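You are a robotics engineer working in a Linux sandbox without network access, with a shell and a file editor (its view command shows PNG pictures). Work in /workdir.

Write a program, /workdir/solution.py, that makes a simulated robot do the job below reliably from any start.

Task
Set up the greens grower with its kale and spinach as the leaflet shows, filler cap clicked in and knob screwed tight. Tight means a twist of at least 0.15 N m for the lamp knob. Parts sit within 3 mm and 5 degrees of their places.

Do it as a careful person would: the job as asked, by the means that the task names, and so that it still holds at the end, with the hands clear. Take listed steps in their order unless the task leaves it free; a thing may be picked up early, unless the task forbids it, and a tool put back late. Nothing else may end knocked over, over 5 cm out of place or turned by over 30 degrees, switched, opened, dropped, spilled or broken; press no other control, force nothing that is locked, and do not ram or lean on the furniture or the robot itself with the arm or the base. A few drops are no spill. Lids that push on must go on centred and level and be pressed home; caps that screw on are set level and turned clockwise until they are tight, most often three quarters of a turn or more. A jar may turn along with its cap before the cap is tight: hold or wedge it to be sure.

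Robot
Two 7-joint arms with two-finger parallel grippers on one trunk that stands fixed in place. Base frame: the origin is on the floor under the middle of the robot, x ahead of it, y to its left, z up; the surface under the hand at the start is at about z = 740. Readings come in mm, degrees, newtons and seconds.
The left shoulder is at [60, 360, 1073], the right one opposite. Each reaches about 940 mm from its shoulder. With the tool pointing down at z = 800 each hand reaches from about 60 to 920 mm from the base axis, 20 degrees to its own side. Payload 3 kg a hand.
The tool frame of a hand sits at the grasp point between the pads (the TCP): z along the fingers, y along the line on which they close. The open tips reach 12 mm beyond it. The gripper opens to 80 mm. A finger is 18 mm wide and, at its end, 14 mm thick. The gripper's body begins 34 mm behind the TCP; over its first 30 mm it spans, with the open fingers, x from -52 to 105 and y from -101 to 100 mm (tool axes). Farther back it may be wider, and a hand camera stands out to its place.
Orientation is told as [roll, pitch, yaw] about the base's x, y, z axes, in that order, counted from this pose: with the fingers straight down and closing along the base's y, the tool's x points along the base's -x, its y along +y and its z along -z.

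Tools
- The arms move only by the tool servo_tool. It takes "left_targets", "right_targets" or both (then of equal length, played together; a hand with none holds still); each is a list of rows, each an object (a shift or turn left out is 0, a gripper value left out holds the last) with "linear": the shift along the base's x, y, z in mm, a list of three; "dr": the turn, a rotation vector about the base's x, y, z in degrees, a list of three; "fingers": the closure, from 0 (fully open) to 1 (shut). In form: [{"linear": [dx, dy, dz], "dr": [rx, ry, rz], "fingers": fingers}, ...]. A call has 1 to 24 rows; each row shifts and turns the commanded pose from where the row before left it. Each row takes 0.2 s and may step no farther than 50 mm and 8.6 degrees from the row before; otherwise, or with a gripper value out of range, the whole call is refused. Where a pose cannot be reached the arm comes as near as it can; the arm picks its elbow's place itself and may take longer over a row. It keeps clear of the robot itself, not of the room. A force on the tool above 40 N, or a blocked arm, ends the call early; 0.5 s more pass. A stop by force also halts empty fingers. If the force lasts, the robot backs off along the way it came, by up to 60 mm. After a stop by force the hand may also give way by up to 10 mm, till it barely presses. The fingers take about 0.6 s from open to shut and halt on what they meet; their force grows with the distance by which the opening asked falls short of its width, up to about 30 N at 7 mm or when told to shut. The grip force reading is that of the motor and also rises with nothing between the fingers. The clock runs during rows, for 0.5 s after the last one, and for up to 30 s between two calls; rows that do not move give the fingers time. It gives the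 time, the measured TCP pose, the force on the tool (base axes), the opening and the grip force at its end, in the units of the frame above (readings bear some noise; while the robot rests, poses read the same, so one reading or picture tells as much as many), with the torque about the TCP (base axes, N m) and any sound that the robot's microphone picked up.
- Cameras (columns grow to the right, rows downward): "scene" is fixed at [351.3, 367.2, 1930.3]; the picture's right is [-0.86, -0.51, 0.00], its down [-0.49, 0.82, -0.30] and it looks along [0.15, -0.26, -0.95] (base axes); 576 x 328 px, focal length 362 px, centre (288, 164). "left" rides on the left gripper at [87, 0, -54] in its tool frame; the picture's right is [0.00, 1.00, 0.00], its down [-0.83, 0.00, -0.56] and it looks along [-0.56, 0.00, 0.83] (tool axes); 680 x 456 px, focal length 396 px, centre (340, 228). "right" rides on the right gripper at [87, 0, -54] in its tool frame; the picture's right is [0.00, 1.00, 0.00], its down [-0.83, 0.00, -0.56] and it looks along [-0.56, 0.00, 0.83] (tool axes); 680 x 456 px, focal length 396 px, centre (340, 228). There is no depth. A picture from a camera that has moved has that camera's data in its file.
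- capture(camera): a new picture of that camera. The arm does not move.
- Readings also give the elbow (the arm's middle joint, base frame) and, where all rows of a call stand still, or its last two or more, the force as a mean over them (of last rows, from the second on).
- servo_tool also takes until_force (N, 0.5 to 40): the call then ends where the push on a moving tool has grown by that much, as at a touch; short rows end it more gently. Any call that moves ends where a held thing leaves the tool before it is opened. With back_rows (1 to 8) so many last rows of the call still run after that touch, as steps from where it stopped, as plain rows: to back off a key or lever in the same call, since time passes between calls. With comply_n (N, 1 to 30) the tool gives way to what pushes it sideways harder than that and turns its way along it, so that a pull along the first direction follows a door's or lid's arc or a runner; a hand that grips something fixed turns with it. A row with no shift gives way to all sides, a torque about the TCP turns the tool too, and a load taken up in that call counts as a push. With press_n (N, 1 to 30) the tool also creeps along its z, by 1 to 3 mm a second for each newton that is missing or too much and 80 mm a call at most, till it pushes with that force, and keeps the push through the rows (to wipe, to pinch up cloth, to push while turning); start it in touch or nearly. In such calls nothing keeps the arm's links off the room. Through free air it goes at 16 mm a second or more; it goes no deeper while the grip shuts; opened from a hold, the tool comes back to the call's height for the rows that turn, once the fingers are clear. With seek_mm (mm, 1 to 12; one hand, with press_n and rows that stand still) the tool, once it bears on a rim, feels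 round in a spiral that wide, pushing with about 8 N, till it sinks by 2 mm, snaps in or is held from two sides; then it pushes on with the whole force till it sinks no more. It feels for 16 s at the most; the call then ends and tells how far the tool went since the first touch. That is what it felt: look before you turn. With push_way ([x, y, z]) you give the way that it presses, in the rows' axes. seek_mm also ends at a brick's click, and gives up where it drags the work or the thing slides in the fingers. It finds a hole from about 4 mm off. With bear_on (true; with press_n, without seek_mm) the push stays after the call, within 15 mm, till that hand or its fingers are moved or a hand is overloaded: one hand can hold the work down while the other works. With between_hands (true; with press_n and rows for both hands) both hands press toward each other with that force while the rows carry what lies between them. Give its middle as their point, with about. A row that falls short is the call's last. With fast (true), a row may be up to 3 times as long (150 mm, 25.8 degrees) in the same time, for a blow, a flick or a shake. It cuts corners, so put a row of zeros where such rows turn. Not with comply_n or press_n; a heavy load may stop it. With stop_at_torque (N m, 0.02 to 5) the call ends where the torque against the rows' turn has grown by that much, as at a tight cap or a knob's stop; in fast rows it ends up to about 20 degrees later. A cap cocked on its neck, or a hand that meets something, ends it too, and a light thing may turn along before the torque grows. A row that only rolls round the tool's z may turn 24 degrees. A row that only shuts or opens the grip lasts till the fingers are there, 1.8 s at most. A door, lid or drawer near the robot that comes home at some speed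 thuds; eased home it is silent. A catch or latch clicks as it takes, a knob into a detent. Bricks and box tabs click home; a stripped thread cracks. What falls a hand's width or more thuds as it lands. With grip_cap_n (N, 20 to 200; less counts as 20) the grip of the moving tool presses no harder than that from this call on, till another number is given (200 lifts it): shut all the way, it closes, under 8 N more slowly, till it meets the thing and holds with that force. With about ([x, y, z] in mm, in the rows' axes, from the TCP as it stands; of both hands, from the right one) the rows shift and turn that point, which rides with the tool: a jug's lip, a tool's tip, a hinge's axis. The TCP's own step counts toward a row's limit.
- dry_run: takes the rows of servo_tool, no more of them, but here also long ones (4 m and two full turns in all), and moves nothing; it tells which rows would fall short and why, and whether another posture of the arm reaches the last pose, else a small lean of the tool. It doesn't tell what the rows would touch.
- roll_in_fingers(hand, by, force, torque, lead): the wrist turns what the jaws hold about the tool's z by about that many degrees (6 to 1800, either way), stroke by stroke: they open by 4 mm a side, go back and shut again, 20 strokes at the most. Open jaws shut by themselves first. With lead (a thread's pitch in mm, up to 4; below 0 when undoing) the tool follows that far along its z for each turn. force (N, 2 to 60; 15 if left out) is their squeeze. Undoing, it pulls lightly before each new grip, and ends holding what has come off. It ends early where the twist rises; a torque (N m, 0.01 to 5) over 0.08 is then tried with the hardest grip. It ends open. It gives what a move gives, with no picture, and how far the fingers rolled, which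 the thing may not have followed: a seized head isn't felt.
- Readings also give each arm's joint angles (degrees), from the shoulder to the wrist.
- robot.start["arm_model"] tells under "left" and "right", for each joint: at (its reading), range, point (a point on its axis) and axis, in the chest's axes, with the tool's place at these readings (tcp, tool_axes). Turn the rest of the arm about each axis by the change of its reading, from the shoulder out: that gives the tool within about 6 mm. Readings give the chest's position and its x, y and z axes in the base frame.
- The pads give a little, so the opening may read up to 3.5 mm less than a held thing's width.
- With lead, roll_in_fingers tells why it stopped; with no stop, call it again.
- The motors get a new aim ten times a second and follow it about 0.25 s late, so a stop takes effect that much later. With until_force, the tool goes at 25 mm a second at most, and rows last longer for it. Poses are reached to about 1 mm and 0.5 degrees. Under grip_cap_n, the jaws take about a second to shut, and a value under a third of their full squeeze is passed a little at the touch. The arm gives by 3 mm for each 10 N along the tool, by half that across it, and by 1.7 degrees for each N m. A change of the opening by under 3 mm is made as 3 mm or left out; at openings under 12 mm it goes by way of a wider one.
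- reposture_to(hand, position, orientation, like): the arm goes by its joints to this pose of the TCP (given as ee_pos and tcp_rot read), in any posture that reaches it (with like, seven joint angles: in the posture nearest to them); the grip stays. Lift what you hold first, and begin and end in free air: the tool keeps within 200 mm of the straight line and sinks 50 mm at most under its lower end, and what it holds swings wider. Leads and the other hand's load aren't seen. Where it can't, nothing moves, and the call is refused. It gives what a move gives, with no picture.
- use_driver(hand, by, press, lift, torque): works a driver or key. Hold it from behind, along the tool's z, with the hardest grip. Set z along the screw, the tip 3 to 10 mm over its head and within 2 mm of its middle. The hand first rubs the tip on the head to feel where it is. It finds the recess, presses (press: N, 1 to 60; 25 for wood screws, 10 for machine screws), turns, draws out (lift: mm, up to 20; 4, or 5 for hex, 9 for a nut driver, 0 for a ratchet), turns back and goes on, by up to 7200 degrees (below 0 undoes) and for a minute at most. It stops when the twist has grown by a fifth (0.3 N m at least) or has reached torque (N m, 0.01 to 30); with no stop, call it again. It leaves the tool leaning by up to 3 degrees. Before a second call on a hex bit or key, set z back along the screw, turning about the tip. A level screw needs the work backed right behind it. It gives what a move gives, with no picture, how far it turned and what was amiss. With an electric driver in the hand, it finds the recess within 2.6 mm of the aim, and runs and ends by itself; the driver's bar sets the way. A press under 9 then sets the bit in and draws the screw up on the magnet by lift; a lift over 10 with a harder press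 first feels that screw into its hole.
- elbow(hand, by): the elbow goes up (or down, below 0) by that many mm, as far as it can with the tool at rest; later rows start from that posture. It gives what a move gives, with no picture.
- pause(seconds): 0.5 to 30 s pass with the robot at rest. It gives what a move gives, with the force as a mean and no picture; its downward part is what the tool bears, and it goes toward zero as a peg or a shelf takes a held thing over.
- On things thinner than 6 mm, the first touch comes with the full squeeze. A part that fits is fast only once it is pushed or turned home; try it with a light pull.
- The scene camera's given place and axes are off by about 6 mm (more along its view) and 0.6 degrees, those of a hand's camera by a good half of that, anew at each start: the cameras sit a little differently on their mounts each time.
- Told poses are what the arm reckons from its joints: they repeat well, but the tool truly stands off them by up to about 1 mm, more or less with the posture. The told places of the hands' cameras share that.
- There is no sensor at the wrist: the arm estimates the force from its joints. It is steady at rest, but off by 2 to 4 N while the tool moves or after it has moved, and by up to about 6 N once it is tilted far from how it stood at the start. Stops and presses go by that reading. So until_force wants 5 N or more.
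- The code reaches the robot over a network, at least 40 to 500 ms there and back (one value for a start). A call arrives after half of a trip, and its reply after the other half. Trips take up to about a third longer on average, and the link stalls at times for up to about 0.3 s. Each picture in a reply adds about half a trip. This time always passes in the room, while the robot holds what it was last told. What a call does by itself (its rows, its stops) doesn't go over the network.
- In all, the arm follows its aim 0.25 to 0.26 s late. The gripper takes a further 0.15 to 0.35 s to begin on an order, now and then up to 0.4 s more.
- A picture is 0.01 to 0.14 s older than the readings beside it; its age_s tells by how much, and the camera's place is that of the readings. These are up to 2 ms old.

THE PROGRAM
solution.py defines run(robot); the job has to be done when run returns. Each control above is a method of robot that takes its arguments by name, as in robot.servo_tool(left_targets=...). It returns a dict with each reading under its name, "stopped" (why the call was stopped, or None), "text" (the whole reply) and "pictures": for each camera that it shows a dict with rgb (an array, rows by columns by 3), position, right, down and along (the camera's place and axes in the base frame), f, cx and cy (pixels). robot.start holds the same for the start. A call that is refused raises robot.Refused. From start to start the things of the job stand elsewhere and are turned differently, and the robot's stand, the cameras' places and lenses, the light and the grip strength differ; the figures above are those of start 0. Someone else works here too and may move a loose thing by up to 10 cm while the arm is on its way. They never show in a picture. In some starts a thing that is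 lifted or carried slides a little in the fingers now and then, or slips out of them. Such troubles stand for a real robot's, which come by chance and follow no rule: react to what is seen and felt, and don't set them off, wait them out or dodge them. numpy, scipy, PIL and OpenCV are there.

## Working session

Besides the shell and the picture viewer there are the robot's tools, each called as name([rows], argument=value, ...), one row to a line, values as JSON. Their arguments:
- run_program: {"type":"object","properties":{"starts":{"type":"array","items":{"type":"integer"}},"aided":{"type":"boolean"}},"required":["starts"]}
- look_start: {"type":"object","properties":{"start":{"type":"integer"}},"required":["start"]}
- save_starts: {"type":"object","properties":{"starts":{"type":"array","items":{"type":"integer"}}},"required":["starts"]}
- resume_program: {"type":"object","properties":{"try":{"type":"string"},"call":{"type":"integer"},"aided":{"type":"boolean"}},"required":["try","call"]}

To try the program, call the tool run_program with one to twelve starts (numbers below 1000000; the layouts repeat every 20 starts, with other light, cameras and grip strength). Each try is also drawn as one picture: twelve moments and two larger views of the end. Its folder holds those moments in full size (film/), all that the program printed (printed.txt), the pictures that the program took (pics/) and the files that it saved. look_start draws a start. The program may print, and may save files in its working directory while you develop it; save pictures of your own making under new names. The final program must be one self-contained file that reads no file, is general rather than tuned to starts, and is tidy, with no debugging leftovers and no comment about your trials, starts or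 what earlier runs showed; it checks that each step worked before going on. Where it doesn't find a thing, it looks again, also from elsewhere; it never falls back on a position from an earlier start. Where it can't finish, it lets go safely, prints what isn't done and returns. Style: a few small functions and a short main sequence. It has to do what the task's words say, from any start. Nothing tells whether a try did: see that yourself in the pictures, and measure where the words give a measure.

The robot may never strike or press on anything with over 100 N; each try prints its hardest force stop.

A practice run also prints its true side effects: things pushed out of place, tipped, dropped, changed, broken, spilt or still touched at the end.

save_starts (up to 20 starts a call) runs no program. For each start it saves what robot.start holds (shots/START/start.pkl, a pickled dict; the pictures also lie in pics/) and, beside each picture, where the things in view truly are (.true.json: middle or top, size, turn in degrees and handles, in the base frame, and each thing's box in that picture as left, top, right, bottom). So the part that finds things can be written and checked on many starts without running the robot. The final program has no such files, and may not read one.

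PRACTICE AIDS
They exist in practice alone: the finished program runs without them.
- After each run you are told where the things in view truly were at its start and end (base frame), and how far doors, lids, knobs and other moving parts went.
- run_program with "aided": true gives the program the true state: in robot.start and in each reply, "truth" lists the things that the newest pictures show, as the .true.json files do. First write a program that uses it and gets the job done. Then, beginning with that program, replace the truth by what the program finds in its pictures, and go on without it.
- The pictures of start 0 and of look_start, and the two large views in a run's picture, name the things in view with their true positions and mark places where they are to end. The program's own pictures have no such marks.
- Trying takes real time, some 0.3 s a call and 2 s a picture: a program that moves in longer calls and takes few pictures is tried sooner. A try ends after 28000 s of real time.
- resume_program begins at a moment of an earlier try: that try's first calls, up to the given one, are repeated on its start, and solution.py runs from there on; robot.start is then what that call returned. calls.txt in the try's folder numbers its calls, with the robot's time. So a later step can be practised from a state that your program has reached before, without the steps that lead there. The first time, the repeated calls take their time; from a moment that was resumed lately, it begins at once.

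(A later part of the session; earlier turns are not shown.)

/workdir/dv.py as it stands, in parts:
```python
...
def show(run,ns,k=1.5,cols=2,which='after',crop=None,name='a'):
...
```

```bash
cd /workdir; cat src/7_handling.py src/8_job.py; cat dev.py dv.py ed.py lg.sh build.sh
```

```text
# ---------------------------------------------------------------- taking and putting down

@dataclass
class Grip:
    point: tuple                          # where the tool's centre goes, in the part's frame
    width: float
    yaws: tuple = (0,)                    # 0 closes along the part's y
    leans: tuple = (0, 14, -14, 26, -26)  # of the tool, about the line on which it closes
    force: float = 200
    lying: tuple = None                   # the point, if the part lies with its x down


GRIPS = {
    TANK: Grip((0, -58, 58), 4),
    PUMP: Grip((0, 0, 35), 44, (90,)), DECK: Grip((0, -34, 14), 12, (0, 180)),
    BASKET: Grip((0, 0, 56.5), 36, lying=(-3, 0, 47)), PLUG: Grip((0, 0, 49), 25, force=20, lying=(-4, 0, 41)),
    DOME: Grip((0, 0, 16), 44, force=20), GAUGE: Grip((0, 0, 70), 18, lying=(-6, 0, 64)),
    CAP: Grip((0, 0, 21.5), 33.8), KNOB: Grip((0, 0, 17), 29),
    POST: Grip((0, 0, 152), 16, lying=(-2.5, 0, 152)), LAMP: Grip((0, 0, 25.5), 30, (0, 180))}
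SLACK = 10     # how much wider than a part the fingers open


@dataclass
class Plan:
    cost: float = np.inf
    thing: Thing = None
    start: np.ndarray = None     # the thing's pose, turned to suit the grasp
    grasp: np.ndarray = None     # the tool in the thing's frame
    goal: np.ndarray = None      # the thing's pose at the end
    short: float = 0             # how far above the goal the fingers have to let go


def alike(shape, T, round_turns=36):
    """The poses that look the same as T."""
    return [T @ pose(yaw=a) for a in np.arange(0, 360, 360 / (shape.turns or round_turns))]


def ways_to_hold(thing):
    """The thing's like poses, and grasps in its frame with how awkward they are."""
    grip = GRIPS[thing.shape]
    if thing.lying:
        starts = [pose(*thing.pose[:3, 3], pitch=tilt(thing.pose), yaw=heading(thing.pose[:3, 2]))]
        return starts, [(pose(*grip.lying, pitch=-lean, yaw=0) @ pose(yaw=yaw) @ DOWN, lean - 56)
                        for lean in (56, 62, 68, 78, 88) for yaw in (0, 180)]
    return alike(thing.shape, thing.pose), [(pose(*grip.point, yaw=yaw, pitch=lean) @ DOWN, 3 * abs(lean))
                                            for lean in grip.leans for yaw in grip.yaws]


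def plan(hand, thing, goals, shorts=(0,), level=False):
    """The handiest way to take the thing to one of the goals; with level, only with the tool upright."""
    gap, best = GRIPS[thing.shape].width + SLACK, Plan()
    starts, grasps = ways_to_hold(thing)
    for grasp, awkward in grasps:
        if awkward >= best.cost or level and awkward:
            break
        take = awkward + hand.costs([T @ grasp for T in starts], gap, thing)
        for short in shorts:
            if take.min() + short < best.cost:
                put = short + hand.costs([shifted(T, UP * short) @ grasp for T in goals], gap, thing,
                                         Thing(thing.shape, inv(grasp)))
                if take.min() + put.min() < best.cost:
                    best = Plan(take.min() + put.min(), thing, starts[take.argmin()], grasp,
                                goals[put.argmin()], short)
    return best


def see_part(hand, thing):
    """Measures a loose thing from close by; one that isn't there is struck off."""
    view, wobble = hand.look(), 0.2 if tilt(thing.pose) < 3 else 2
    fit([thing], [view], (4, 4, 0.6, wobble, wobble, 4), hand.scene.things, reaches=(12, 8, 5, 3, 2))
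    if thing.support < 0.45 or merit(thing, [view]) < 0.2:
        hand.scene.loose = [t for t in hand.scene.loose if t is not thing]
        raise Mishap(f"the {thing.shape.name} is not where it was")
    if thing.shape is PLUG:
        before, thing.greenness = thing.greenness, greenness(thing, [view]) + thing.greenness / 4
        if before * thing.greenness < 0:
            raise Mishap("the plug is of the other kind")


def holding(hand, shape):
    width = GRIPS[shape].width
    return max(width - 5, 1.5) < hand.gap < width + 2.5


def release(hand, shape):
    hand.open(GRIPS[shape].width + SLACK)
    hand.load = None


def seize(hand, thing, grasp):
    """Comes down on the thing, looking at it on the way, and shuts the fingers on it."""
    over = shifted(thing.pose @ grasp, UP * 60)
    hand.travel(over)
    release(hand, thing.shape)
    hand.go(over)
    see_part(hand, thing)
    hand.go(shifted(thing.pose @ grasp, UP * 30))
    hand.go(thing.pose @ grasp, step=6, until_force=8)
    hand.shut(GRIPS[thing.shape].force)
    if not holding(hand, thing.shape):
        release(hand, thing.shape)
        raise Mishap(f"the fingers missed the {thing.shape.name}")


def pick(hand, way):
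    thing = way.thing
    thing.pose = way.start
    seize(hand, thing, way.grasp)
    held = inv(hand.pose) @ thing.pose
    held[1, 3] -= apply(held, way.grasp[:3, 3])[1]
    hand.scene.loose.remove(thing)
    hand.load, hand.source = Thing(thing.shape, held, greenness=thing.greenness), thing.pose
    hand.lift(30, step=12)


def see_load(hand, view):
    """Measures how the load sits in the fingers, in which it may have slid."""
    shape, tries = hand.load.shape, []
    if not holding(hand, shape):
        hand.load = None
        raise Mishap(f"the {shape.name} slipped out")
    droop = 2 if shape in (DECK, LAMP) else 0.5
    for slid, turned in [(0, 0), *itertools.product((0, 4, 8), (0, -8, 8))]:
        load = Thing(shape, shifted(view.tool @ pose(pitch=turned) @ hand.load.pose, -UP * slid))
        doubt = (3, 1, 3, droop, 5, 1) if tries else (1.5, 1, 0.3, droop, 0.5, 0.7)
        fit([load], [view], doubt, reaches=(12, 8, 5, 3, 2), axes=view.tool[:3, :3])
        tries.append((load.support - 0.15 * bool(tries), load))
        if tries[0][0] > 0.7:
            break
    load = max(tries, key=lambda pair: pair[0])[1]
    if load.support > 0.4:
        hand.load.pose = inv(view.tool) @ load.pose
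    return Thing(shape, view.tool @ hand.load.pose)


def tool_for(hand, goal):
    """The tool pose that puts the load at the goal."""
    return goal @ inv(hand.load.pose)


def put_down(hand, goal):
    hand.travel(tool_for(hand, goal))
    see_load(hand, hand.look())
    hand.go(shifted(tool_for(hand, goal), UP * 25))
    hand.move(shifted(tool_for(hand, goal), -UP), step=4, until_force=5)
    hand.scene.loose.append(Thing(hand.load.shape, goal, greenness=hand.load.greenness))
    release(hand, hand.load.shape)
    hand.lift(40, step=15)


def set_aside(hand, thing, owner):
    """Moves the thing to a roomy spot where its owner takes it easily; tells whether it could."""
    room = np.minimum(room_in(hand.scene.bare(thing)), thing.shape.size / 2 + 90)
    handy = room - abs(length(MAP - owner.shoulder[:2]) - 560) / 5 - length(MAP - thing.middle[:2]) / 50
    handy[(room < thing.shape.size / 2 + 25) | (length(MAP - hand.shoulder[:2]) > 760)] = -np.inf
    spot = MAP[np.unravel_index(handy.argmax(), handy.shape)]
    rest = pose(pitch=max(thing.shape.leans) * thing.lying)
    rest = shifted(rest, -apply(rest, thing.shape.middle))
    rest[2, 3] += TABLE - apply(rest, thing.shape.corners)[:, 2].min()
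    yaws = heading(owner.shoulder[:2] - spot) + (np.arange(-60, 61, 20) if thing.lying else np.arange(0, 360, 20))
    way = plan(hand, thing, [pose(*spot, yaw=yaw) @ rest for yaw in yaws])
    if np.isinf(handy.max()) or np.isinf(way.cost):
        return False
    pick(hand, way)
    put_down(hand, way.goal)
    return True


def make_way(hand, other, thing):
    """Lays the thing, or else a neighbour that hems it in, somewhere better."""
    near = sorted((t for t in hand.scene.loose if t.shape is not GAUGE), key=lambda t: length(t.middle - thing.middle))
    if any(set_aside(hand, t, hand) for t in near[:4] if length(t.middle - thing.middle) < 80):
        return
    hand.park()
    moved = set_aside(other, thing, hand)
    other.park()
    if not moved:
        raise Mishap(f"there is no way to take the {thing.shape.name}")


# ---------------------------------------------------------------- bringing the tank within reach

def strain(scene, hands, poses):
    """How hard it is for the arms to reach the seats at each of the tank's poses."""
    seats = [(*xy, 0) for xy in (*BASKET_HOLES, GAUGE_HOLE, FILLER_HOLE, PUMP_FRAME, SOCKET)]
    seats = np.array([apply(T, seats)[:, :2] for T in poses])
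    left, right = (length(seats - hand.shoulder[:2]) for hand in hands)
    excess = [right.max(1) - 770, right[:, -1] - 745, left[:, -2:].max(1) - 745,
              400 - np.minimum(left[:, -2:].min(1), right.min(1)), 120 - room_in(~scene.leaflet)[cells(seats)].min(1)]
    return [1, 2, 2, 2, 2] @ np.maximum(excess, 0)


def better_spots(scene, hands):
    """The poses to which the tank can slide to be easier to work on, best first."""
    tank = scene.base
    bare, outline = scene.bare(tank), TANK.skin[TANK.skin[:, 2] < 1][::3]
    room = room_in(bare) - room_in(~bare)

    def slid(x, y, turn):
        return shifted(pose(yaw=turn) @ shifted(tank.pose, -tank.middle), tank.middle + [x, y, 0])

    moves = grid_in((-320, -260, -40), (60, 160, 40), 10)
    gain = (strain(scene, hands, [tank.pose]) - strain(scene, hands, [slid(*move) for move in moves])
            - 15 - length(moves * [1, 1, 3]) / 15)
    for move in moves[np.argsort(-gain)[:(gain > 0).sum()]]:
        gaps = [room[cells(apply(slid(*move * part), outline))].min() for part in np.linspace(0, 1, 9)]
        if min(gaps) >= min(gaps[0], 10) - 2 and gaps[-1] > 8:
            yield slid(*move)


def slide_tank(left, right):
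    """Slides the empty tank by one of its walls to where the arms work better; tells whether it did."""
    scene, tank = left.scene, left.scene.base
    walls = [(0, -58, 0), (-40, 58, 0), (40, 58, 0), (-128, 0, 90), (128, 0, 90)]
    grasps = [pose(x, y, 58, yaw=yaw + flip, pitch=lean) @ DOWN
              for x, y, yaw in walls for flip in (0, 180) for lean in (0, 15, -15)]
    for goal in itertools.islice(better_spots(scene, (left, right)), 20):
        way = (inv(tank.pose) @ goal)[:3, 3]
        cost = sum(left.costs([T @ grasp for grasp in grasps], 4 + SLACK, tank) for T in (tank.pose, goal))
        cost += [abs(np.cross(grasp[:3, 3], way)[2]) / length(way) + 2 * (180 - tilt(grasp)) for grasp in grasps]
        if cost.min() < np.inf:
            grasp = grasps[cost.argmin()]
            note("slide", way.round(), turn_between(tank.pose, goal).round(), grasp[:3, 3])
            seize(left, tank, grasp)
            left.move(goal @ grasp, step=10)
            tank.pose = left.aim @ inv(grasp)
            release(left, TANK)
            left.lift(40, step=15)
            return True
    return False


def bring_near(left, right):
    for _ in range(4):
        try:
            if not slide_tank(left, right):
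                return
        except Mishap as mishap:
            note("MISHAP", mishap)
        left.scene.chart(find_grower(left))


# ---------------------------------------------------------------- fitting the parts

@dataclass
class Seat:
    shape: Shape
    on: Shape                # the part that takes it
    place: np.ndarray        # its pose in that part's frame
    depth: float             # how far it goes in
    shorts: tuple = (0,)     # from how far above its place it may slide in by itself
    leaves: int = 0          # 1 for spinach, -1 for kale

    @property
    def name(self):
        return ("", "spinach ", "kale ")[self.leaves] + self.shape.name


STEPS = [
    Seat(PUMP, TANK, pose(*PUMP_FRAME, 7), 8),
    Seat(DECK, TANK, pose(z=75), 8),
    *(Seat(BASKET, DECK, pose(*xy, -40), 40, (0, 12, 20)) for xy in BASKET_HOLES),
    *(Seat(PLUG, DECK, pose(*xy, -36), 48, (14, 20, 27), int(np.sign(xy[0]))) for xy in BASKET_HOLES),
    *(Seat(DOME, DECK, pose(*xy, 3), 10) for xy in BASKET_HOLES),
    Seat(GAUGE, DECK, pose(*GAUGE_HOLE, -56), 56, (0, 12)),
    Seat(CAP, DECK, pose(*FILLER_HOLE, -7.3), 7.3),
    Seat(POST, TANK, pose(*SOCKET, 20), 42),
    Seat(LAMP, POST, pose(z=170), 35),
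    Seat(KNOB, POST, pose(z=194), 11)]


def choose(hand, seat):
    """The best plan for one of the loose parts that fit the seat, and those parts."""
    scene = hand.scene
    parts = [t for t in scene.loose if t.shape is seat.shape and t.greenness * seat.leaves >= 0]
    if not parts:
        raise Mishap(f"no {seat.name} is in sight")
    goals = alike(seat.shape, scene.fitted(seat.on).pose @ seat.place, 18)
    plans = [plan(hand, part, goals, seat.shorts, seat.shape is KNOB) for part in parts]
    note("plan", seat.name, [round(min(p.cost, 9999)) for p in plans])
    return min(plans, key=lambda p: p.cost), parts


def feel_home(hand, seat, home, short):
    """Lowers the load into its seat, feeling round for the hole if need be; tells whether it is in."""
    def left_over():
        return hand.pose[2, 3] - home[2, 3] - short

    hand.go(shifted(home, UP * (seat.depth + 4)), step=10)
    hand.look()
    hand.move(shifted(home, UP * (short or -4)), step=4 if seat.depth > 20 else 2, until_force=6)
    note("insert", seat.name, (hand.pose[:3, 3] - home[:3, 3]).round(2))
    if left_over() > 2.5:
        hand.press(8, seek_mm=4)
        note("sought", seat.name, (hand.pose[:3, 3] - home[:3, 3]).round(2))
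    if seat.shape is CAP:
        hand.press(28, 2)
        note("pressed", seat.name, (hand.pose[:3, 3] - home[:3, 3]).round(2))
    hand.look()
    return left_over() < 3 or seat.shape is KNOB


def screw_tight(hand):
    for _ in range(2):
        hand.reply = hand.robot.roll_in_fingers(hand=hand.side, by=1200, force=25, torque=0.25, lead=1.0)
        hand.aim = hand.pose
        hand.look()
        break


def insert(hand, seat, way):
    """Sets the load into its seat and lets go."""
    scene, host = hand.scene, hand.scene.fitted(seat.on)
    place = inv(host.pose) @ way.goal
    hand.travel(shifted(tool_for(hand, way.goal), UP * (seat.depth + 30)))
    view = hand.look()
    load = see_load(hand, view)
    blind = seat.shape in (DECK, POST) or tilt(hand.aim) < 150
    if not blind and not see_grower(scene, [view], 3, load):
        raise Mishap("the grower is not where it was")
    for _ in range(3):
        hand.go(shifted(tool_for(hand, host.pose @ place), UP * (seat.depth + 22)))
        view = hand.look()
        load = see_load(hand, view)
        if host.shape is POST:
            see_fitted(scene, host, [view], load)
        elif not blind:
            see_grower(scene, [view], 1, load)
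        if feel_home(hand, seat, tool_for(hand, host.pose @ place), way.short):
            break
        hand.lift(seat.depth + 8, step=10)
    else:
        raise Mishap(f"the {seat.name} does not go in")
    if seat.shape is KNOB:
        screw_tight(hand)
    release(hand, seat.shape)
    hand.lift(50, step=20)
    placed = Thing(seat.shape, host.pose @ seat.place)
    view = hand.look()
    fit([Thing(seat.shape, placed.pose)], [view], (2, 2, 2, 3, 3, 2), scene.grower, reaches=(8, 5, 3, 2))
    scene.grower.append(placed)


def recover(hand):
    """Puts back what the hand holds and looks everything over again."""
    if hand.load:
        put_down(hand, hand.source)
    find_grower(hand)
    take_stock(hand)


def install(hand, other, seat):
    trouble = None
    for _ in range(6):
        try:
            other.park()
            if trouble:
                recover(hand)
            if seat.shape in (DECK, POST):
                see_fitted(hand.scene, hand.scene.fitted(TANK), find_grower(hand))
            trouble = None
            way, parts = choose(hand, seat)
            if np.isinf(way.cost):
                make_way(hand, other, parts[0])
                continue
            pick(hand, way)
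            return insert(hand, seat, way)
        except Mishap as mishap:
            trouble = mishap
            note("MISHAP", mishap)
    raise trouble or Mishap(f"there is no way to take the {seat.name}")


def run(robot):
    scene = Scene()
    left, right = Hand(robot, "left", scene), Hand(robot, "right", scene)
    right.park()
    survey_left(left)
    bring_near(left, right)
    left.park()
    survey_right(right)
    for seat in STEPS:
        install(*((left, right) if seat.shape in KIT["left"] else (right, left)), seat)
    right.park()


# ======== development hooks
import pickle as _pk, traceback as _tb, time as _time
_LOG=open('log.txt','w');_N=[0];_VIEWS=[];_T=[0];_PIC=[0]
def note(*a): print('%.0f'%_T[0],*a,file=_LOG,flush=True)
class _Proxy:
    def __init__(s,r): s.r=r;s.start=r.start;s.Refused=r.Refused
    def __getattr__(s,n):
        def f(**k):
            _N[0]+=1
            try: rep=getattr(s.r,n)(**k)
            except s.r.Refused as e: note('   #%d REFUSED'%_N[0],n,e);raise
            _T[0]=rep.get('time_s',_T[0])
            if n=='capture':
                _PIC[0]=rep['pictures'][k['camera']];note('   #%d capture'%_N[0],k['camera']);return rep
            h=k.get('hand') or k.get('camera') or ('left' if 'left_targets' in k else 'right')
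            rows=k.get(h+'_targets');d={a:b for a,b in k.items() if a not in(h+'_targets','hand','like','position','orientation','push_way')}
            if rows: d['n']=len(rows);d['d']=np.sum([r.get('linear',[0,0,0]) for r in rows],0).round(1).tolist()
            if rows and 'fingers' in rows[0]: d['f']=round(rows[0]['fingers'],2)
            extra=[l for l in rep['text'].split('\n') if l.strip() and not l.startswith(('left_','right_','time_s','chest','left joints','right joints'))]
            note('   #%d'%_N[0],n[:5],h[0],d,rep[h+'_ee_pos'],rep[h+'_tcp_rot'],'F',rep[h+'_wrist_force'],'g',rep[h+'_finger_gap'],rep[h+'_finger_force'],('STOP '+str(rep['stopped']).split('; the commanded')[0].replace('the force on the tool changed by as much as was asked','force').replace('stopped in ','')) if rep['stopped'] else '',' / '.join(l for l in extra if not l.startswith('stopped in'))[:500] if n!='capture' else '')
            return rep
        return f
_look=Hand.look
def _look2(self):
    v=_look(self);v.n=_N[0];v.side=self.side;v.gap=self.gap
    _VIEWS.append(dict(n=v.n,side=v.side,pic={k:x for k,x in _PIC[0].items() if k!='rgb'},tool=v.tool,gap=v.gap,mount=self.mount.copy(),fits=[]));return v
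Hand.look=_look2
_fit=fit
def fit(things,views,doubt,others=(),*a,**k):
    before=[t.pose.copy() for t in things];_fit(things,views,doubt,others,*a,**k)
    if len(views)<=2 and _DEPTH[0]==0 and things:
        A=k.get('axes',np.eye(3))
        for t,b in zip(things,before):
            note('  fit',t.shape.name,[v.n for v in views],'d',((t.middle-apply(b,t.shape.middle))@A).round(2),(turn_between(b,t.pose)@A).round(1),'sup %.2f'%t.support)
            for v in views:
                for r in _VIEWS:
                    if r['n']==v.n: r['fits'].append(dict(name=t.shape.name,before=b,after=t.pose.copy(),doubt=doubt,axes=A,others=[(o.shape.name,o.pose.copy()) for o in others if o is not t]))
_DEPTH=[0];_find=find
def find(*a,**k):
    _DEPTH[0]+=1
    try: return _find(*a,**k)
    finally: _DEPTH[0]-=1
_run=run
def run(robot):
    try: _run(_Proxy(robot))
    except Exception as e: note(_tb.format_exc());print('EXC',repr(e)[:150])
    finally:
        _pk.dump(_VIEWS,open('views.pkl','wb'))
import glob as _g,time
note=print
for _f in sorted(_g.glob('/workdir/src/[1-9]*.py')): exec(compile(open(_f).read(),_f,'exec'))
from util import *
DOWN=np.diag([-1.,1,-1,1])
def mkviews(s,cam,P=None,run=None,gap=80):
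    run=run or rundir(s,6 if s<32 else 7)
    try: st=pickle.load(open(f'/workdir/runs/{run}/start.pkl','rb'))
    except: st=load(s)
    mount=np.zeros(6)
    T=pose(*st[cam+'_ee_pos'],*st[cam+'_tcp_rot'])@DOWN
    rel=inv(View(st['pictures'][cam],mount,T,80).told)@T
    out=[]
    for p in P or survey(s,cam):
        out.append(View(p,mount,View(p,mount,T,gap).told@rel,gap))
    return out
NAMES={'grower tank':TANK,'water pump':PUMP,'planting deck':DECK,'net basket':BASKET,'kale plug':PLUG,'spinach plug':PLUG,'clear dome':DOME,'water gauge':GAUGE,'lamp hood':LAMP,'filler cap':CAP}
def draw(view,things,k=2,others=()):
    im=cv2.resize(view.rgb.astype(np.uint8),None,fx=k,fy=k,interpolation=cv2.INTER_CUBIC)
    for t in things:
        X,n,tn=visible_edges(t,view,others)
        if not len(X): continue
        uv=view.project(X);d=edge_offsets(view,uv,n,tn,2)
        for u,e in zip(uv,d): cv2.circle(im,tuple(np.round(((u+.5)*k-.5)*4).astype(int)),4,(0,255,0) if abs(e)<1.2 else (255,0,0),-1,cv2.LINE_AA,2)
    return im
SHAPES={s.name:s for s in (TANK,DECK,LAMP,POST,PUMP,BASKET,PLUG,DOME,GAUGE,CAP,KNOB)}
def recs(run):
    run=glob.glob(f'/workdir/runs/{run}*')[0] if not run.startswith('/') else run
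    R={r['n']:r for r in pickle.load(open(run+'/views.pkl','rb'))}
    files=[f for f in sorted(glob.glob(run+'/pics/*.png'),key=lambda f:int(os.path.basename(f).split('_')[0])) if not os.path.basename(f).startswith('000_') and 'scene' not in f]
    for r,f in zip(list(R.values())[::-1],files[::-1]): r['file']=f
    return R
def view_of(r,mount=None):
    p=dict(r['pic']);p['rgb']=np.array(Image.open(r['file']).convert('RGB'))
    v=View(p,r['mount'].copy() if mount is None else mount,r['tool'],r['gap']);v.n=r['n'];return v
def show(run,ns,k=1.5,cols=2,which='after',crop=None,name='a'):
    R=recs(run);ims=[]
    for n in ns:
        r=R[n];v=view_of(r)
        im=cv2.resize(v.rgb.astype(np.uint8),None,fx=k,fy=k,interpolation=cv2.INTER_CUBIC)
        for f in r['fits']:
            t=Thing(SHAPES[f['name']],f[which]);X,nn,tn=visible_edges(t,v,[Thing(SHAPES[a],b) for a,b in f['others']])
            if not len(X): continue
            uv=v.project(X);d=edge_offsets(v,uv,nn,tn,2)
            for u,e in zip(uv,d): cv2.circle(im,tuple(np.round(((u+.5)*k-.5)*4).astype(int)),4,(0,255,0) if abs(e)<1.2 else (255,0,0),-1,cv2.LINE_AA,2)
        if crop: im=im[int(crop[1]*k):int(crop[3]*k),int(crop[0]*k):int(crop[2]*k)]
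        ims.append(im)
    sheet(name,ims,cols,1,ns)
def measure(make,p0,poses,viewsets,doubt,pdoubt=1.,others=None,reaches=(5,3,2,2),W=30):
    """Fits shape parameters; poses[i] is seen in viewsets[i]."""
    p=np.array(p0,float);poses=[T.copy() for T in poses];n=len(poses);m=len(p)
    dd=np.r_[np.tile(doubt,n),np.broadcast_to(pdoubt,m)].astype(float);drift=np.zeros(len(dd))
    for reach in reaches:
        sh=make(*p);alt=[make(*(p+.05*np.eye(m)[j])) for j in range(m)];O=[];S=[]
        for i,(T,V) in enumerate(zip(poses,viewsets)):
            for v in V:
                oth=others[i] if others else ()
                t=Thing(sh,T);off,bt,bc=edge_equations(t,v,oth,reach)
                if not len(off): continue
                X,N,_=visible_edges(t,v,oth);uv=v.project(X);rows=np.zeros((len(off),len(dd)));rows[:,6*i:6*i+6]=bt
                for j,a in enumerate(alt):
                    X2,N2,_=visible_edges(Thing(a,T),v,oth)
                    if not len(X2): continue
                    u2=v.project(X2);k=(length(uv[:,None]-u2[None])+20*length(N[:,None]-N2[None])).argmin(1)
                    g=((u2[k]-uv)*N).sum(1)/.05;g[(length(u2[k]-uv)>2)|(abs(g)>12)]=0;rows[:,6*n+j]=g
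                O.append(off);S.append(rows)
        O=np.concatenate(O);S=np.vstack(S);good=~np.isnan(O);O=O[good];S=S[good];step=np.zeros(len(dd))
        for _ in range(6):
            Wt=.2*S.T/(1+((O-S@step)/(reach/3))**2);step=np.linalg.solve(Wt@S+np.diag(dd**-2),Wt@O-drift/dd**2)
        drift+=step;p+=step[6*n:]
        for i in range(n):
            c=Thing(sh,poses[i]).middle;poses[i]=shifted(motion(step[6*i:6*i+6])@shifted(poses[i],-c),c)
    print('params',p.round(2),'med res %.2f'%np.median(abs(O-S@step)),len(O));return p,poses
def sub(path,*pairs):
    path='/workdir/src/'+path if '/' not in path else path
    s=open(path).read()
    for a,b in pairs:
        if isinstance(a,tuple):
            i=s.index(a[0]);j=s.index(a[1],i) if a[1] else len(s);s=s[:i]+b+s[j:]
        else:
            assert s.count(a)==1,(path,a,s.count(a));s=s.replace(a,b)
    open(path,'w').write(s)
#!/bin/bash
# usage: lg.sh run from to
f=$(ls -d /workdir/runs/$1*|head -1)/log.txt
awk -v a=${2:-0} -v b=${3:-99999} '{if($2~/^#/){n=substr($2,2)+0}; if(n>=a&&n<=b)print}' $f | grep -v capture | sed "s/'grip_cap_n'/cap/;s/'until_force'/until/;s/'//g;s/, /,/g;s/  */ /g;s/: /:/g" | cut -c1-${4:-260}
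#!/bin/bash
cd /workdir; cat src/[1-9]*.py > solution.py; [ "$1" = final ] || cat dev.py >> solution.py; python3 -c "import ast;ast.parse(open('solution.py').read())"
```

```bash
cd /workdir; ls runs | tail -8; ls runs/012_start44; ./lg.sh 012_start44 380 420 230; ls v | head -50
```

```text
009_start0
010_start0
011_start41
011_start43
011_start44
012_start41
012_start43
012_start44
calls.txt
film
film.png
log.txt
pics
printed.txt
solution.py
views.pkl
502 #380 servo l {n:1,d:[0,0,0],f:0.0} [379.5,540.4,1059.9] [-0.1,-0.1,-0.2] F [0.0,-1.4,0.9] g 79.9 0.1 
505 #381 repos l {} [507.9,1.6,964.5] [0.2,0.0,22.9] F [0.5,-1.8,-0.7] g 79.9 0.1 
509 #383 repos l {} [578.8,115.2,964.9] [0.1,0.0,-87.0] F [-0.3,-0.7,1.2] g 79.9 0.0 
509 fit deck [382,384] d [0.9 2.42 0.11] [-0. -0. 0.] sup 0.59
509 fit tank [382,384] d [-0.43 -0.45 -0.02] [ 0. -0. 0.2] sup 0.85
509 plan post [104]
512 #385 repos l {} [520.6,368.2,940.9] [0.0,33.3,-92.9] F [1.0,-0.9,-0.1] g 79.9 0.0 
513 #386 servo l {n:1,d:[0,0,0],f:0.68} [520.1,367.6,940.7] [-0.2,33.7,-93.0] F [1.3,0.5,-0.5] g 26.5 0.1 
515 #387 servo l {n:3,d:[0.0,0.0,-115.0]} [520.5,367.6,826.7] [-0.1,33.8,-92.9] F [1.1,0.7,1.6] g 26.5 0.1 
515 fit post [388] d [-0.61 0.77 -0.08] [-0.3 -0. -0.1] sup 0.91
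516 #389 servo l {n:1,d:[-0.7,0.8,-29.8]} [519.3,368.5,796.5] [0.0,33.2,-92.8] F [1.9,-0.3,-0.4] g 26.5 0.1 
518 #390 servo l {until:8,n:6,d:[0.0,0.0,-30.0]} [519.6,368.4,766.4] [0.0,33.2,-92.9] F [1.1,-0.3,0.5] g 26.5 0.1 
519 #391 servo l {cap:200,n:2,d:[0,0,0],f:1.0} [519.5,368.5,766.5] [0.0,33.2,-92.9] F [0.5,-0.5,1.7] g 24.0 27.9 
520 #392 servo l {n:1,d:[0,0,0],f:0.68} [519.5,368.5,766.5] [0.0,33.2,-92.8] F [1.3,-0.3,0.4] g 25.9 0.1 
520 MISHAP the fingers missed the post
522 #393 servo l {n:1,d:[0,0,0],f:0.0} [519.5,368.5,766.5] [0.0,33.2,-92.8] F [1.4,-0.2,0.4] g 79.9 0.1 
524 #394 servo l {n:5,d:[0.0,0.0,174.9]} [519.0,368.4,941.6] [0.0,33.0,-92.9] F [1.2,1.7,0.5] g 79.9 0.0 
527 #395 repos l {} [508.7,3.9,964.9] [0.0,0.0,23.1] F [1.0,-1.3,1.1] g 79.9 0.0 
531 #397 repos l {} [578.7,117.2,964.8] [0.0,-0.1,-86.7] F [-0.2,-1.9,1.3] g 79.9 0.0 
531 fit deck [396,398] d [0.37 0.16 0.11] [-0. -0. 0.1] sup 0.60
534 #399 repos l {} [532.8,400.4,1113.5] [-0.1,10.0,0.1] F [0.4,-2.2,0.2] g 79.9 0.1 
535 #401 repos l {} [566.1,98.6,1111.6] [0.0,15.1,-0.2] F [0.9,-0.1,0.0] g 79.9 0.0 
538 #403 repos l {} [372.6,119.9,1098.7] [0.0,21.7,0.0] F [1.4,-0.7,-0.8] g 79.9 0.0 
541 #405 repos l {} [639.4,314.6,1099.8] [-0.3,8.0,-90.2] F [0.2,-1.1,-0.2] g 79.9 0.1 
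546 #407 repos l {} [620.2,237.7,1100.5] [-0.1,7.8,80.1] F [-0.9,-1.7,1.5] g 79.9 0.0 
546 stock [(lam,664,422,748,0,0.93,0.0)]
550 #409 repos l {} [508.7,4.1,964.5] [0.1,0.1,23.3] F [0.6,-1.5,-0.7] g 79.9 0.2 
554 #411 repos l {} [578.9,117.0,964.9] [0.0,0.0,-86.9] F [0.4,-2.1,0.0] g 79.9 0.0 
554 fit deck [410,412] d [-0.39 -0.13 0.16] [-0. -0. 0.] sup 0.58
554 fit tank [410,412] d [-0.1 -0.11 -0.01] [-0. -0. -0.] sup 0.71
554 plan post [49]
556 #413 repos l {} [520.6,367.4,941.0] [0.0,33.5,-93.1] F [0.7,0.4,-0.3] g 79.9 0.1 
558 #414 servo l {n:1,d:[0,0,0],f:0.68} [521.1,368.1,941.3] [-0.1,33.6,-93.1] F [0.4,0.3,-0.2] g 25.4 0.0 
559 #415 servo l {n:3,d:[0.0,0.0,-115.1]} [521.0,367.2,825.8] [0.0,33.4,-92.9] F [2.2,-0.6,1.2] g 25.4 0.1 
559 fit post [416] d [-0.7 0.57 -0.1 ] [ 0.1 -0.1 0. ] sup 0.93
560 #417 servo l {n:1,d:[-0.7,0.6,-30.2]} [520.5,368.7,795.6] [0.0,33.3,-92.9] F [1.0,1.2,0.3] g 25.4 0.0 
562 #418 servo l {until:8,n:6,d:[0.0,0.0,-30.0]} [520.5,368.9,765.7] [-0.1,33.3,-92.9] F [0.9,1.2,0.2] g 25.7 0.4 
563 #419 servo l {cap:200,n:2,d:[0,0,0],f:1.0} [520.5,368.9,765.8] [-0.1,33.3,-92.9] F [1.3,1.1,0.6] g 24.0 28.0 
565 #420 servo l {n:1,d:[0,0,0],f:0.68} [520.5,369.0,765.8] [-0.1,33.3,-92.9] F [1.0,1.0,0.6] g 25.9 0.1 
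565 MISHAP the fingers missed the post
a.png
a20.png
a22.png
a30.png
a31.png
all_left.png
all_right.png
b.png
calleft.png
calright.png
l0.png
leaf.png
leaf0.png
leafz.png
r0.png
scenes0.png
scenes1.png
```

```bash
cd /workdir; python3 -c "
from dv import *
show('012_start44',[388,382,384,400],k=1.3,cols=2)
"
```

```text
(no output)
```

View /workdir/v/a.png

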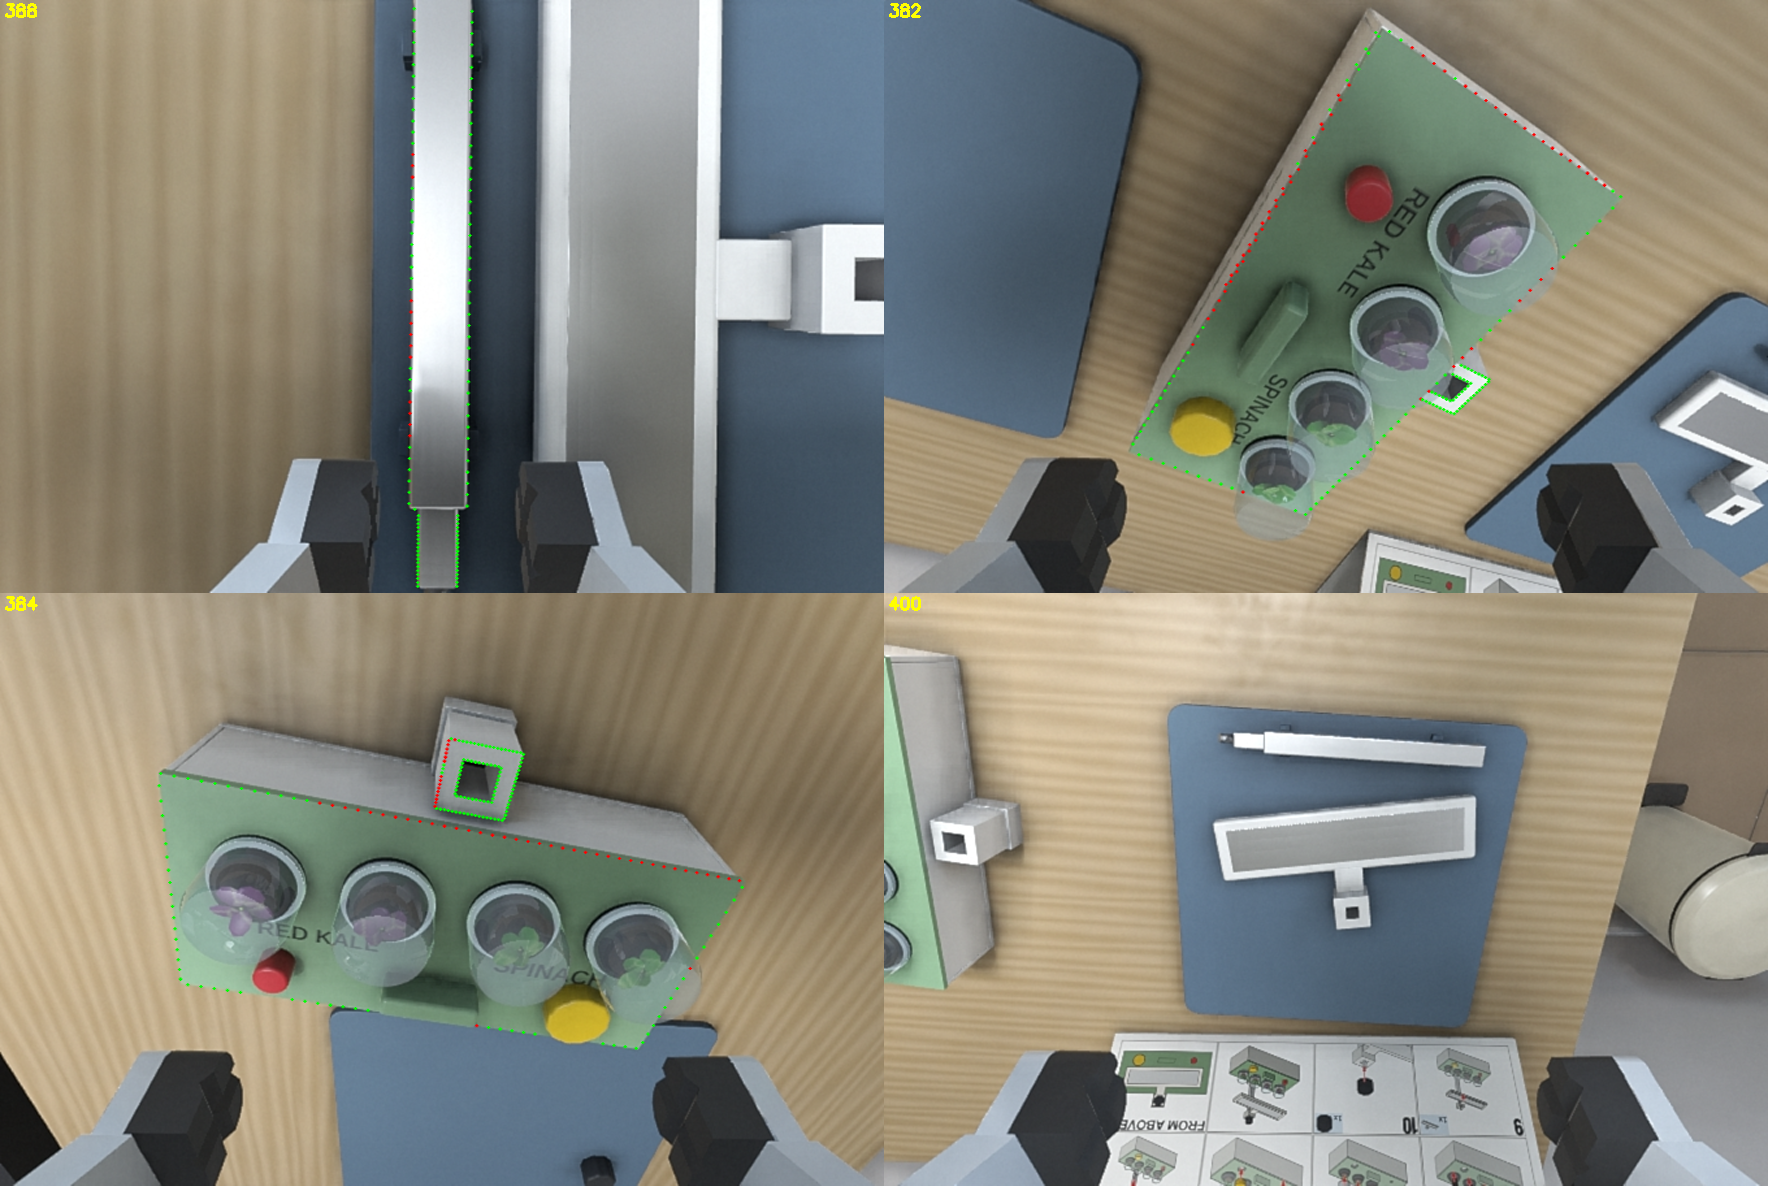

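View /workdir/v/leafz.png

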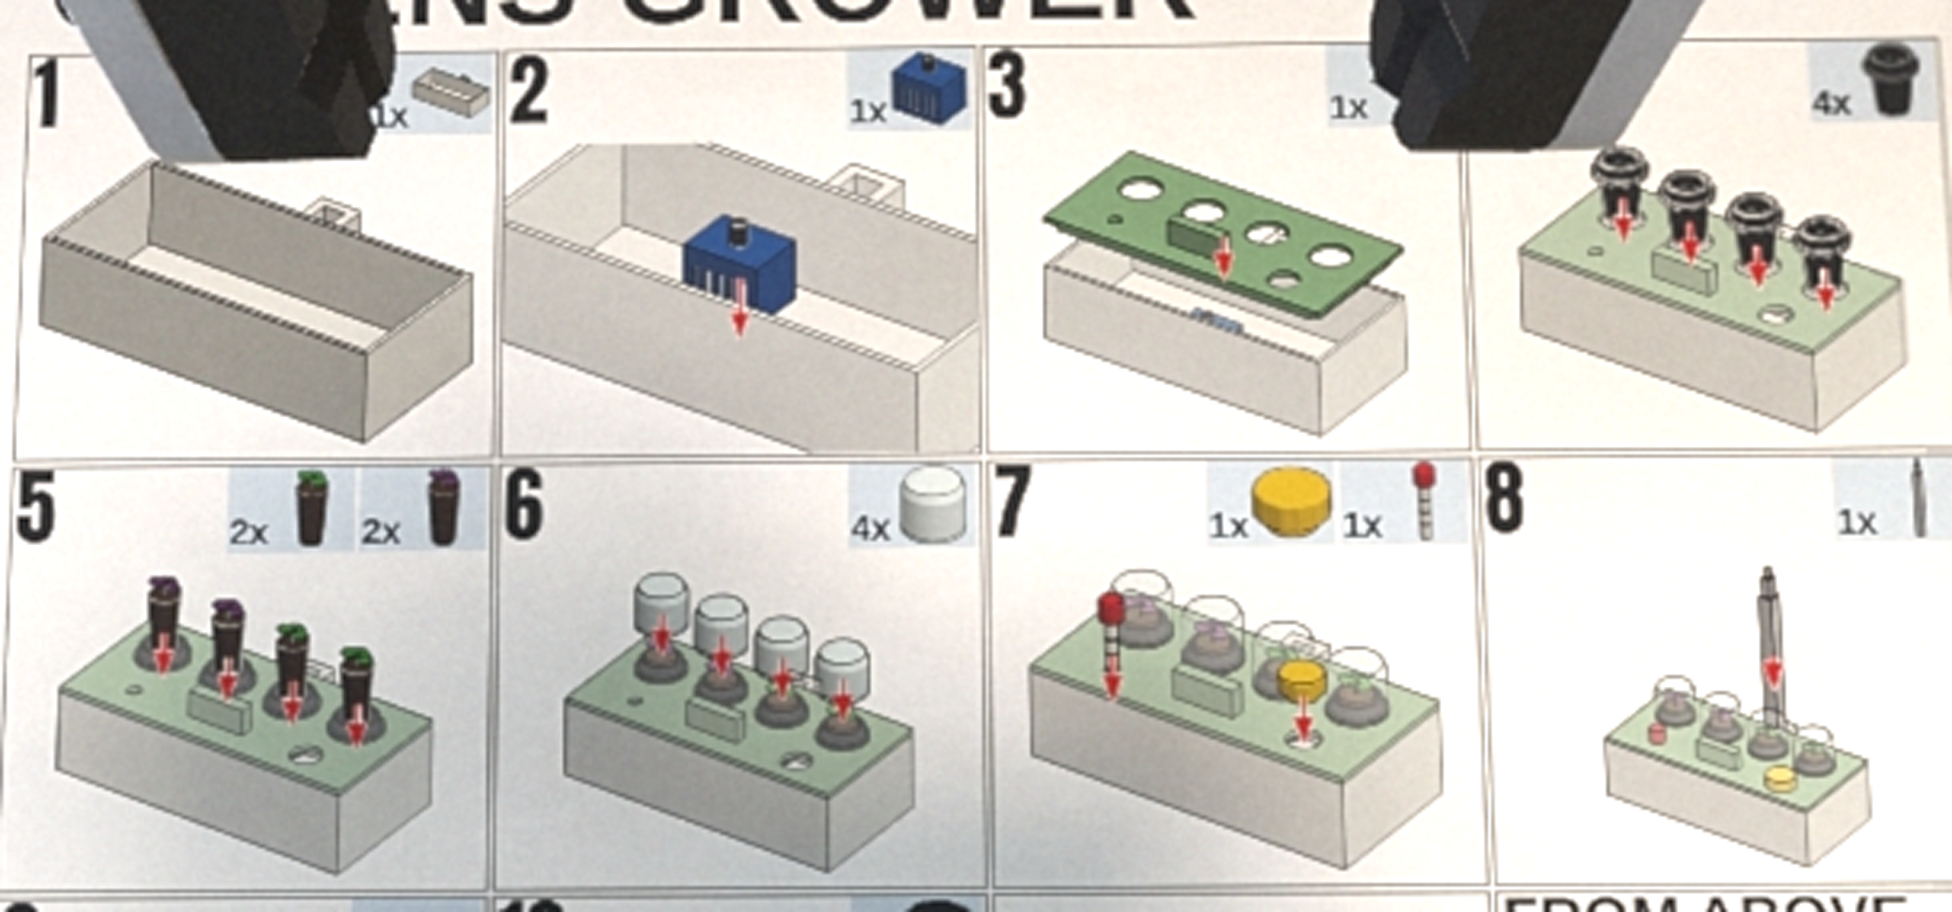

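```bash
cd /workdir; grep -v "#" runs/012_start43/log.txt | cut -c1-330 | head -70
```

```text
42 stock [('lam', 692, 419, 748, 0, 0.89, 0.0), ('pos', 572, 525, 764, 90, 0.8, 0.0)]
42 left mount [-2.79  1.06 -1.19 -0.11 -0.07 -0.12] [802.7 113.9 740. ] -179 0.9463208685162847
42 slide [198.  48.  -0.] [ -0.   0. -10.] [128.   0.  58.]
54   fit tank [21] d [-0.23 -0.23  0.12] [-0. -0.  0.] sup 0.99
81   fit tank [31, 33] d [1.55 4.28 0.16] [-0.   0.   1.3] sup 0.98
121 stock [('dom', 747, -129, 748, 0, 1.0, 0.0), ('dom', 740, -225, 748, 0, 0.98, 0.0), ('bas', 560, -325, 748, 0, 0.94, 0.0), ('kno', 799, -231, 748, 0, 0.91, 0.0), ('dom', 627, -340, 745, 12, 0.86, 0.0), ('bas', 608, -218, 748, 0, 0.85, 0.0), ('plu', 658, -75, 748, 0, 0.81, -0.58), ('pum', 812, -81, 748, 0, 0.8, 0.0), ('fil', 
121 right mount [-3.77 -1.91  1.01 -0.14  0.1   0.  ] [605.7  70.3 740. ] 0.9531835205992509
121 plan pump [55]
140   fit pump [54] d [0.54 0.1  0.04] [ 0.   0.  -0.2] sup 1.00
152   fit pump [61] d [0.06 0.67 0.07] [ 0.   0.1 -0. ] sup 1.00
152   fit tank [61] d [-0.09 -0.46 -0.37] [-0.  -0.  -0.1] sup 1.00
154 MISHAP stopped in row 3 (right hand): the held thing left the tool; the commanded pose is now the measured one
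159 MISHAP the pump slipped out
169   fit tank [68, 70] d [ 0.11  0.01 -0.01] [-0.  0.  0.] sup 0.98
192 stock []
216 stock []
216 MISHAP no pump is in sight
226   fit tank [94, 96] d [-0.06  0.43 -0.13] [0. 0. 0.] sup 0.98
248 stock []
272 stock []
272 MISHAP no pump is in sight
282   fit tank [120, 122] d [ 0.04 -0.26 -0.07] [-0.  0. -0.] sup 0.97
305 stock []
329 stock []
329 MISHAP no pump is in sight
340   fit tank [146, 148] d [-0.04  0.09  0.06] [-0.  0.  0.] sup 0.99
362 stock []
386 stock []
386 MISHAP no pump is in sight
386 Traceback (most recent call last):
  File "solution.py", line 1389, in run
    try: _run(_Proxy(robot))
         ~~~~^^^^^^^^^^^^^^^
  File "solution.py", line 1341, in run
    install(*((left, right) if seat.shape in KIT["left"] else (right, left)), seat)
    ~~~~~~~^^^^^^^^^^^^^^^^^^^^^^^^^^^^^^^^^^^^^^^^^^^^^^^^^^^^^^^^^^^^^^^^^^^^^^^^
  File "solution.py", line 1329, in install
    raise trouble or Mishap(f"there is no way to take the {seat.name}")
  File "solution.py", line 1320, in install
    way, parts = choose(hand, seat)
                 ~~~~~~^^^^^^^^^^^^
  File "solution.py", line 1235, in choose
    raise Mishap(f"no {seat.name} is in sight")
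<run_path>.Mishap: no pump is in sight
```

```bash
cd /workdir; ./lg.sh 012_start43 52 67 260; python3 -c "
from dv import *
show('012_start43',[54,61,68,70],k=1,cols=2)
"
```

```text
138 #52 servo r {n:1,d:[0,0,0],f:0.32} [812.4,-81.1,919.9] [0.0,0.2,0.5] F [0.5,-1.4,1.2] g 54.0 0.2 
140 #53 servo r {n:2,d:[0.0,0.0,-76.8]} [812.2,-80.7,844.3] [0.0,0.2,0.5] F [-1.5,-0.9,1.2] g 54.0 0.1 
140 fit pump [54] d [0.54 0.1 0.04] [ 0. 0. -0.2] sup 1.00
142 #55 servo r {n:1,d:[0.5,0.1,-30.0]} [812.5,-81.3,812.6] [0.0,0.1,0.0] F [-0.3,-1.1,0.5] g 54.0 0.1 
144 #56 servo r {until:8,n:6,d:[0.0,0.0,-30.0]} [812.6,-81.2,783.5] [0.0,0.0,0.0] F [-0.6,0.4,2.6] g 54.0 0.1 
146 #57 servo r {cap:200,n:2,d:[0,0,0],f:1.0} [812.4,-81.3,783.0] [0.0,0.0,0.0] F [-0.6,0.4,2.6] g 43.4 35.1 
148 #58 servo r {n:3,d:[0.0,0.0,30.0]} [812.7,-81.0,812.5] [0.0,0.1,0.0] F [-1.2,0.6,-0.6] g 43.4 34.8 
149 #59 servo r {n:3,d:[0.0,0.0,111.5]} [812.6,-81.5,924.7] [0.0,0.1,0.0] F [-0.1,-1.4,-2.0] g 43.4 35.6 
152 #60 repos r {} [609.1,95.4,924.4] [-0.2,0.1,81.4] F [0.3,-0.6,-0.1] g 43.4 35.1 
152 fit pump [61] d [0.06 0.67 0.07] [ 0. 0.1 -0. ] sup 1.00
152 fit tank [61] d [-0.09 -0.46 -0.37] [-0. -0. -0.1] sup 1.00
154 #62 servo r {n:3,d:[0.6,-0.5,-113.3]} [610.0,94.9,819.1] [-0.1,0.2,81.9] F [0.4,-0.1,1.7] g 0.0 0.1 STOP row 3 (right hand):the held thing left the tool heard:thud
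154 MISHAP stopped in row 3 (right hand):the held thing left the tool; the commanded pose is now the measured one
156 #63 servo r {n:3,d:[0.0,0.0,105.8]} [610.4,94.4,924.7] [-0.1,0.2,81.9] F [0.0,-0.9,-0.1] g 0.0 27.5 
159 #64 repos r {} [812.7,-81.8,925.0] [0.2,0.1,-0.1] F [-1.1,0.1,0.5] g 0.0 27.6 
159 MISHAP the pump slipped out
161 #66 servo r {n:1,d:[0,0,0],f:0.0} [812.6,-81.4,924.9] [0.1,0.1,0.1] F [-1.1,0.6,0.2] g 79.6 0.0 
165 #67 repos r {} [606.6,-27.7,965.2] [-0.2,-0.1,92.3] F [-0.6,-1.0,1.0] g 79.6 0.0 
```

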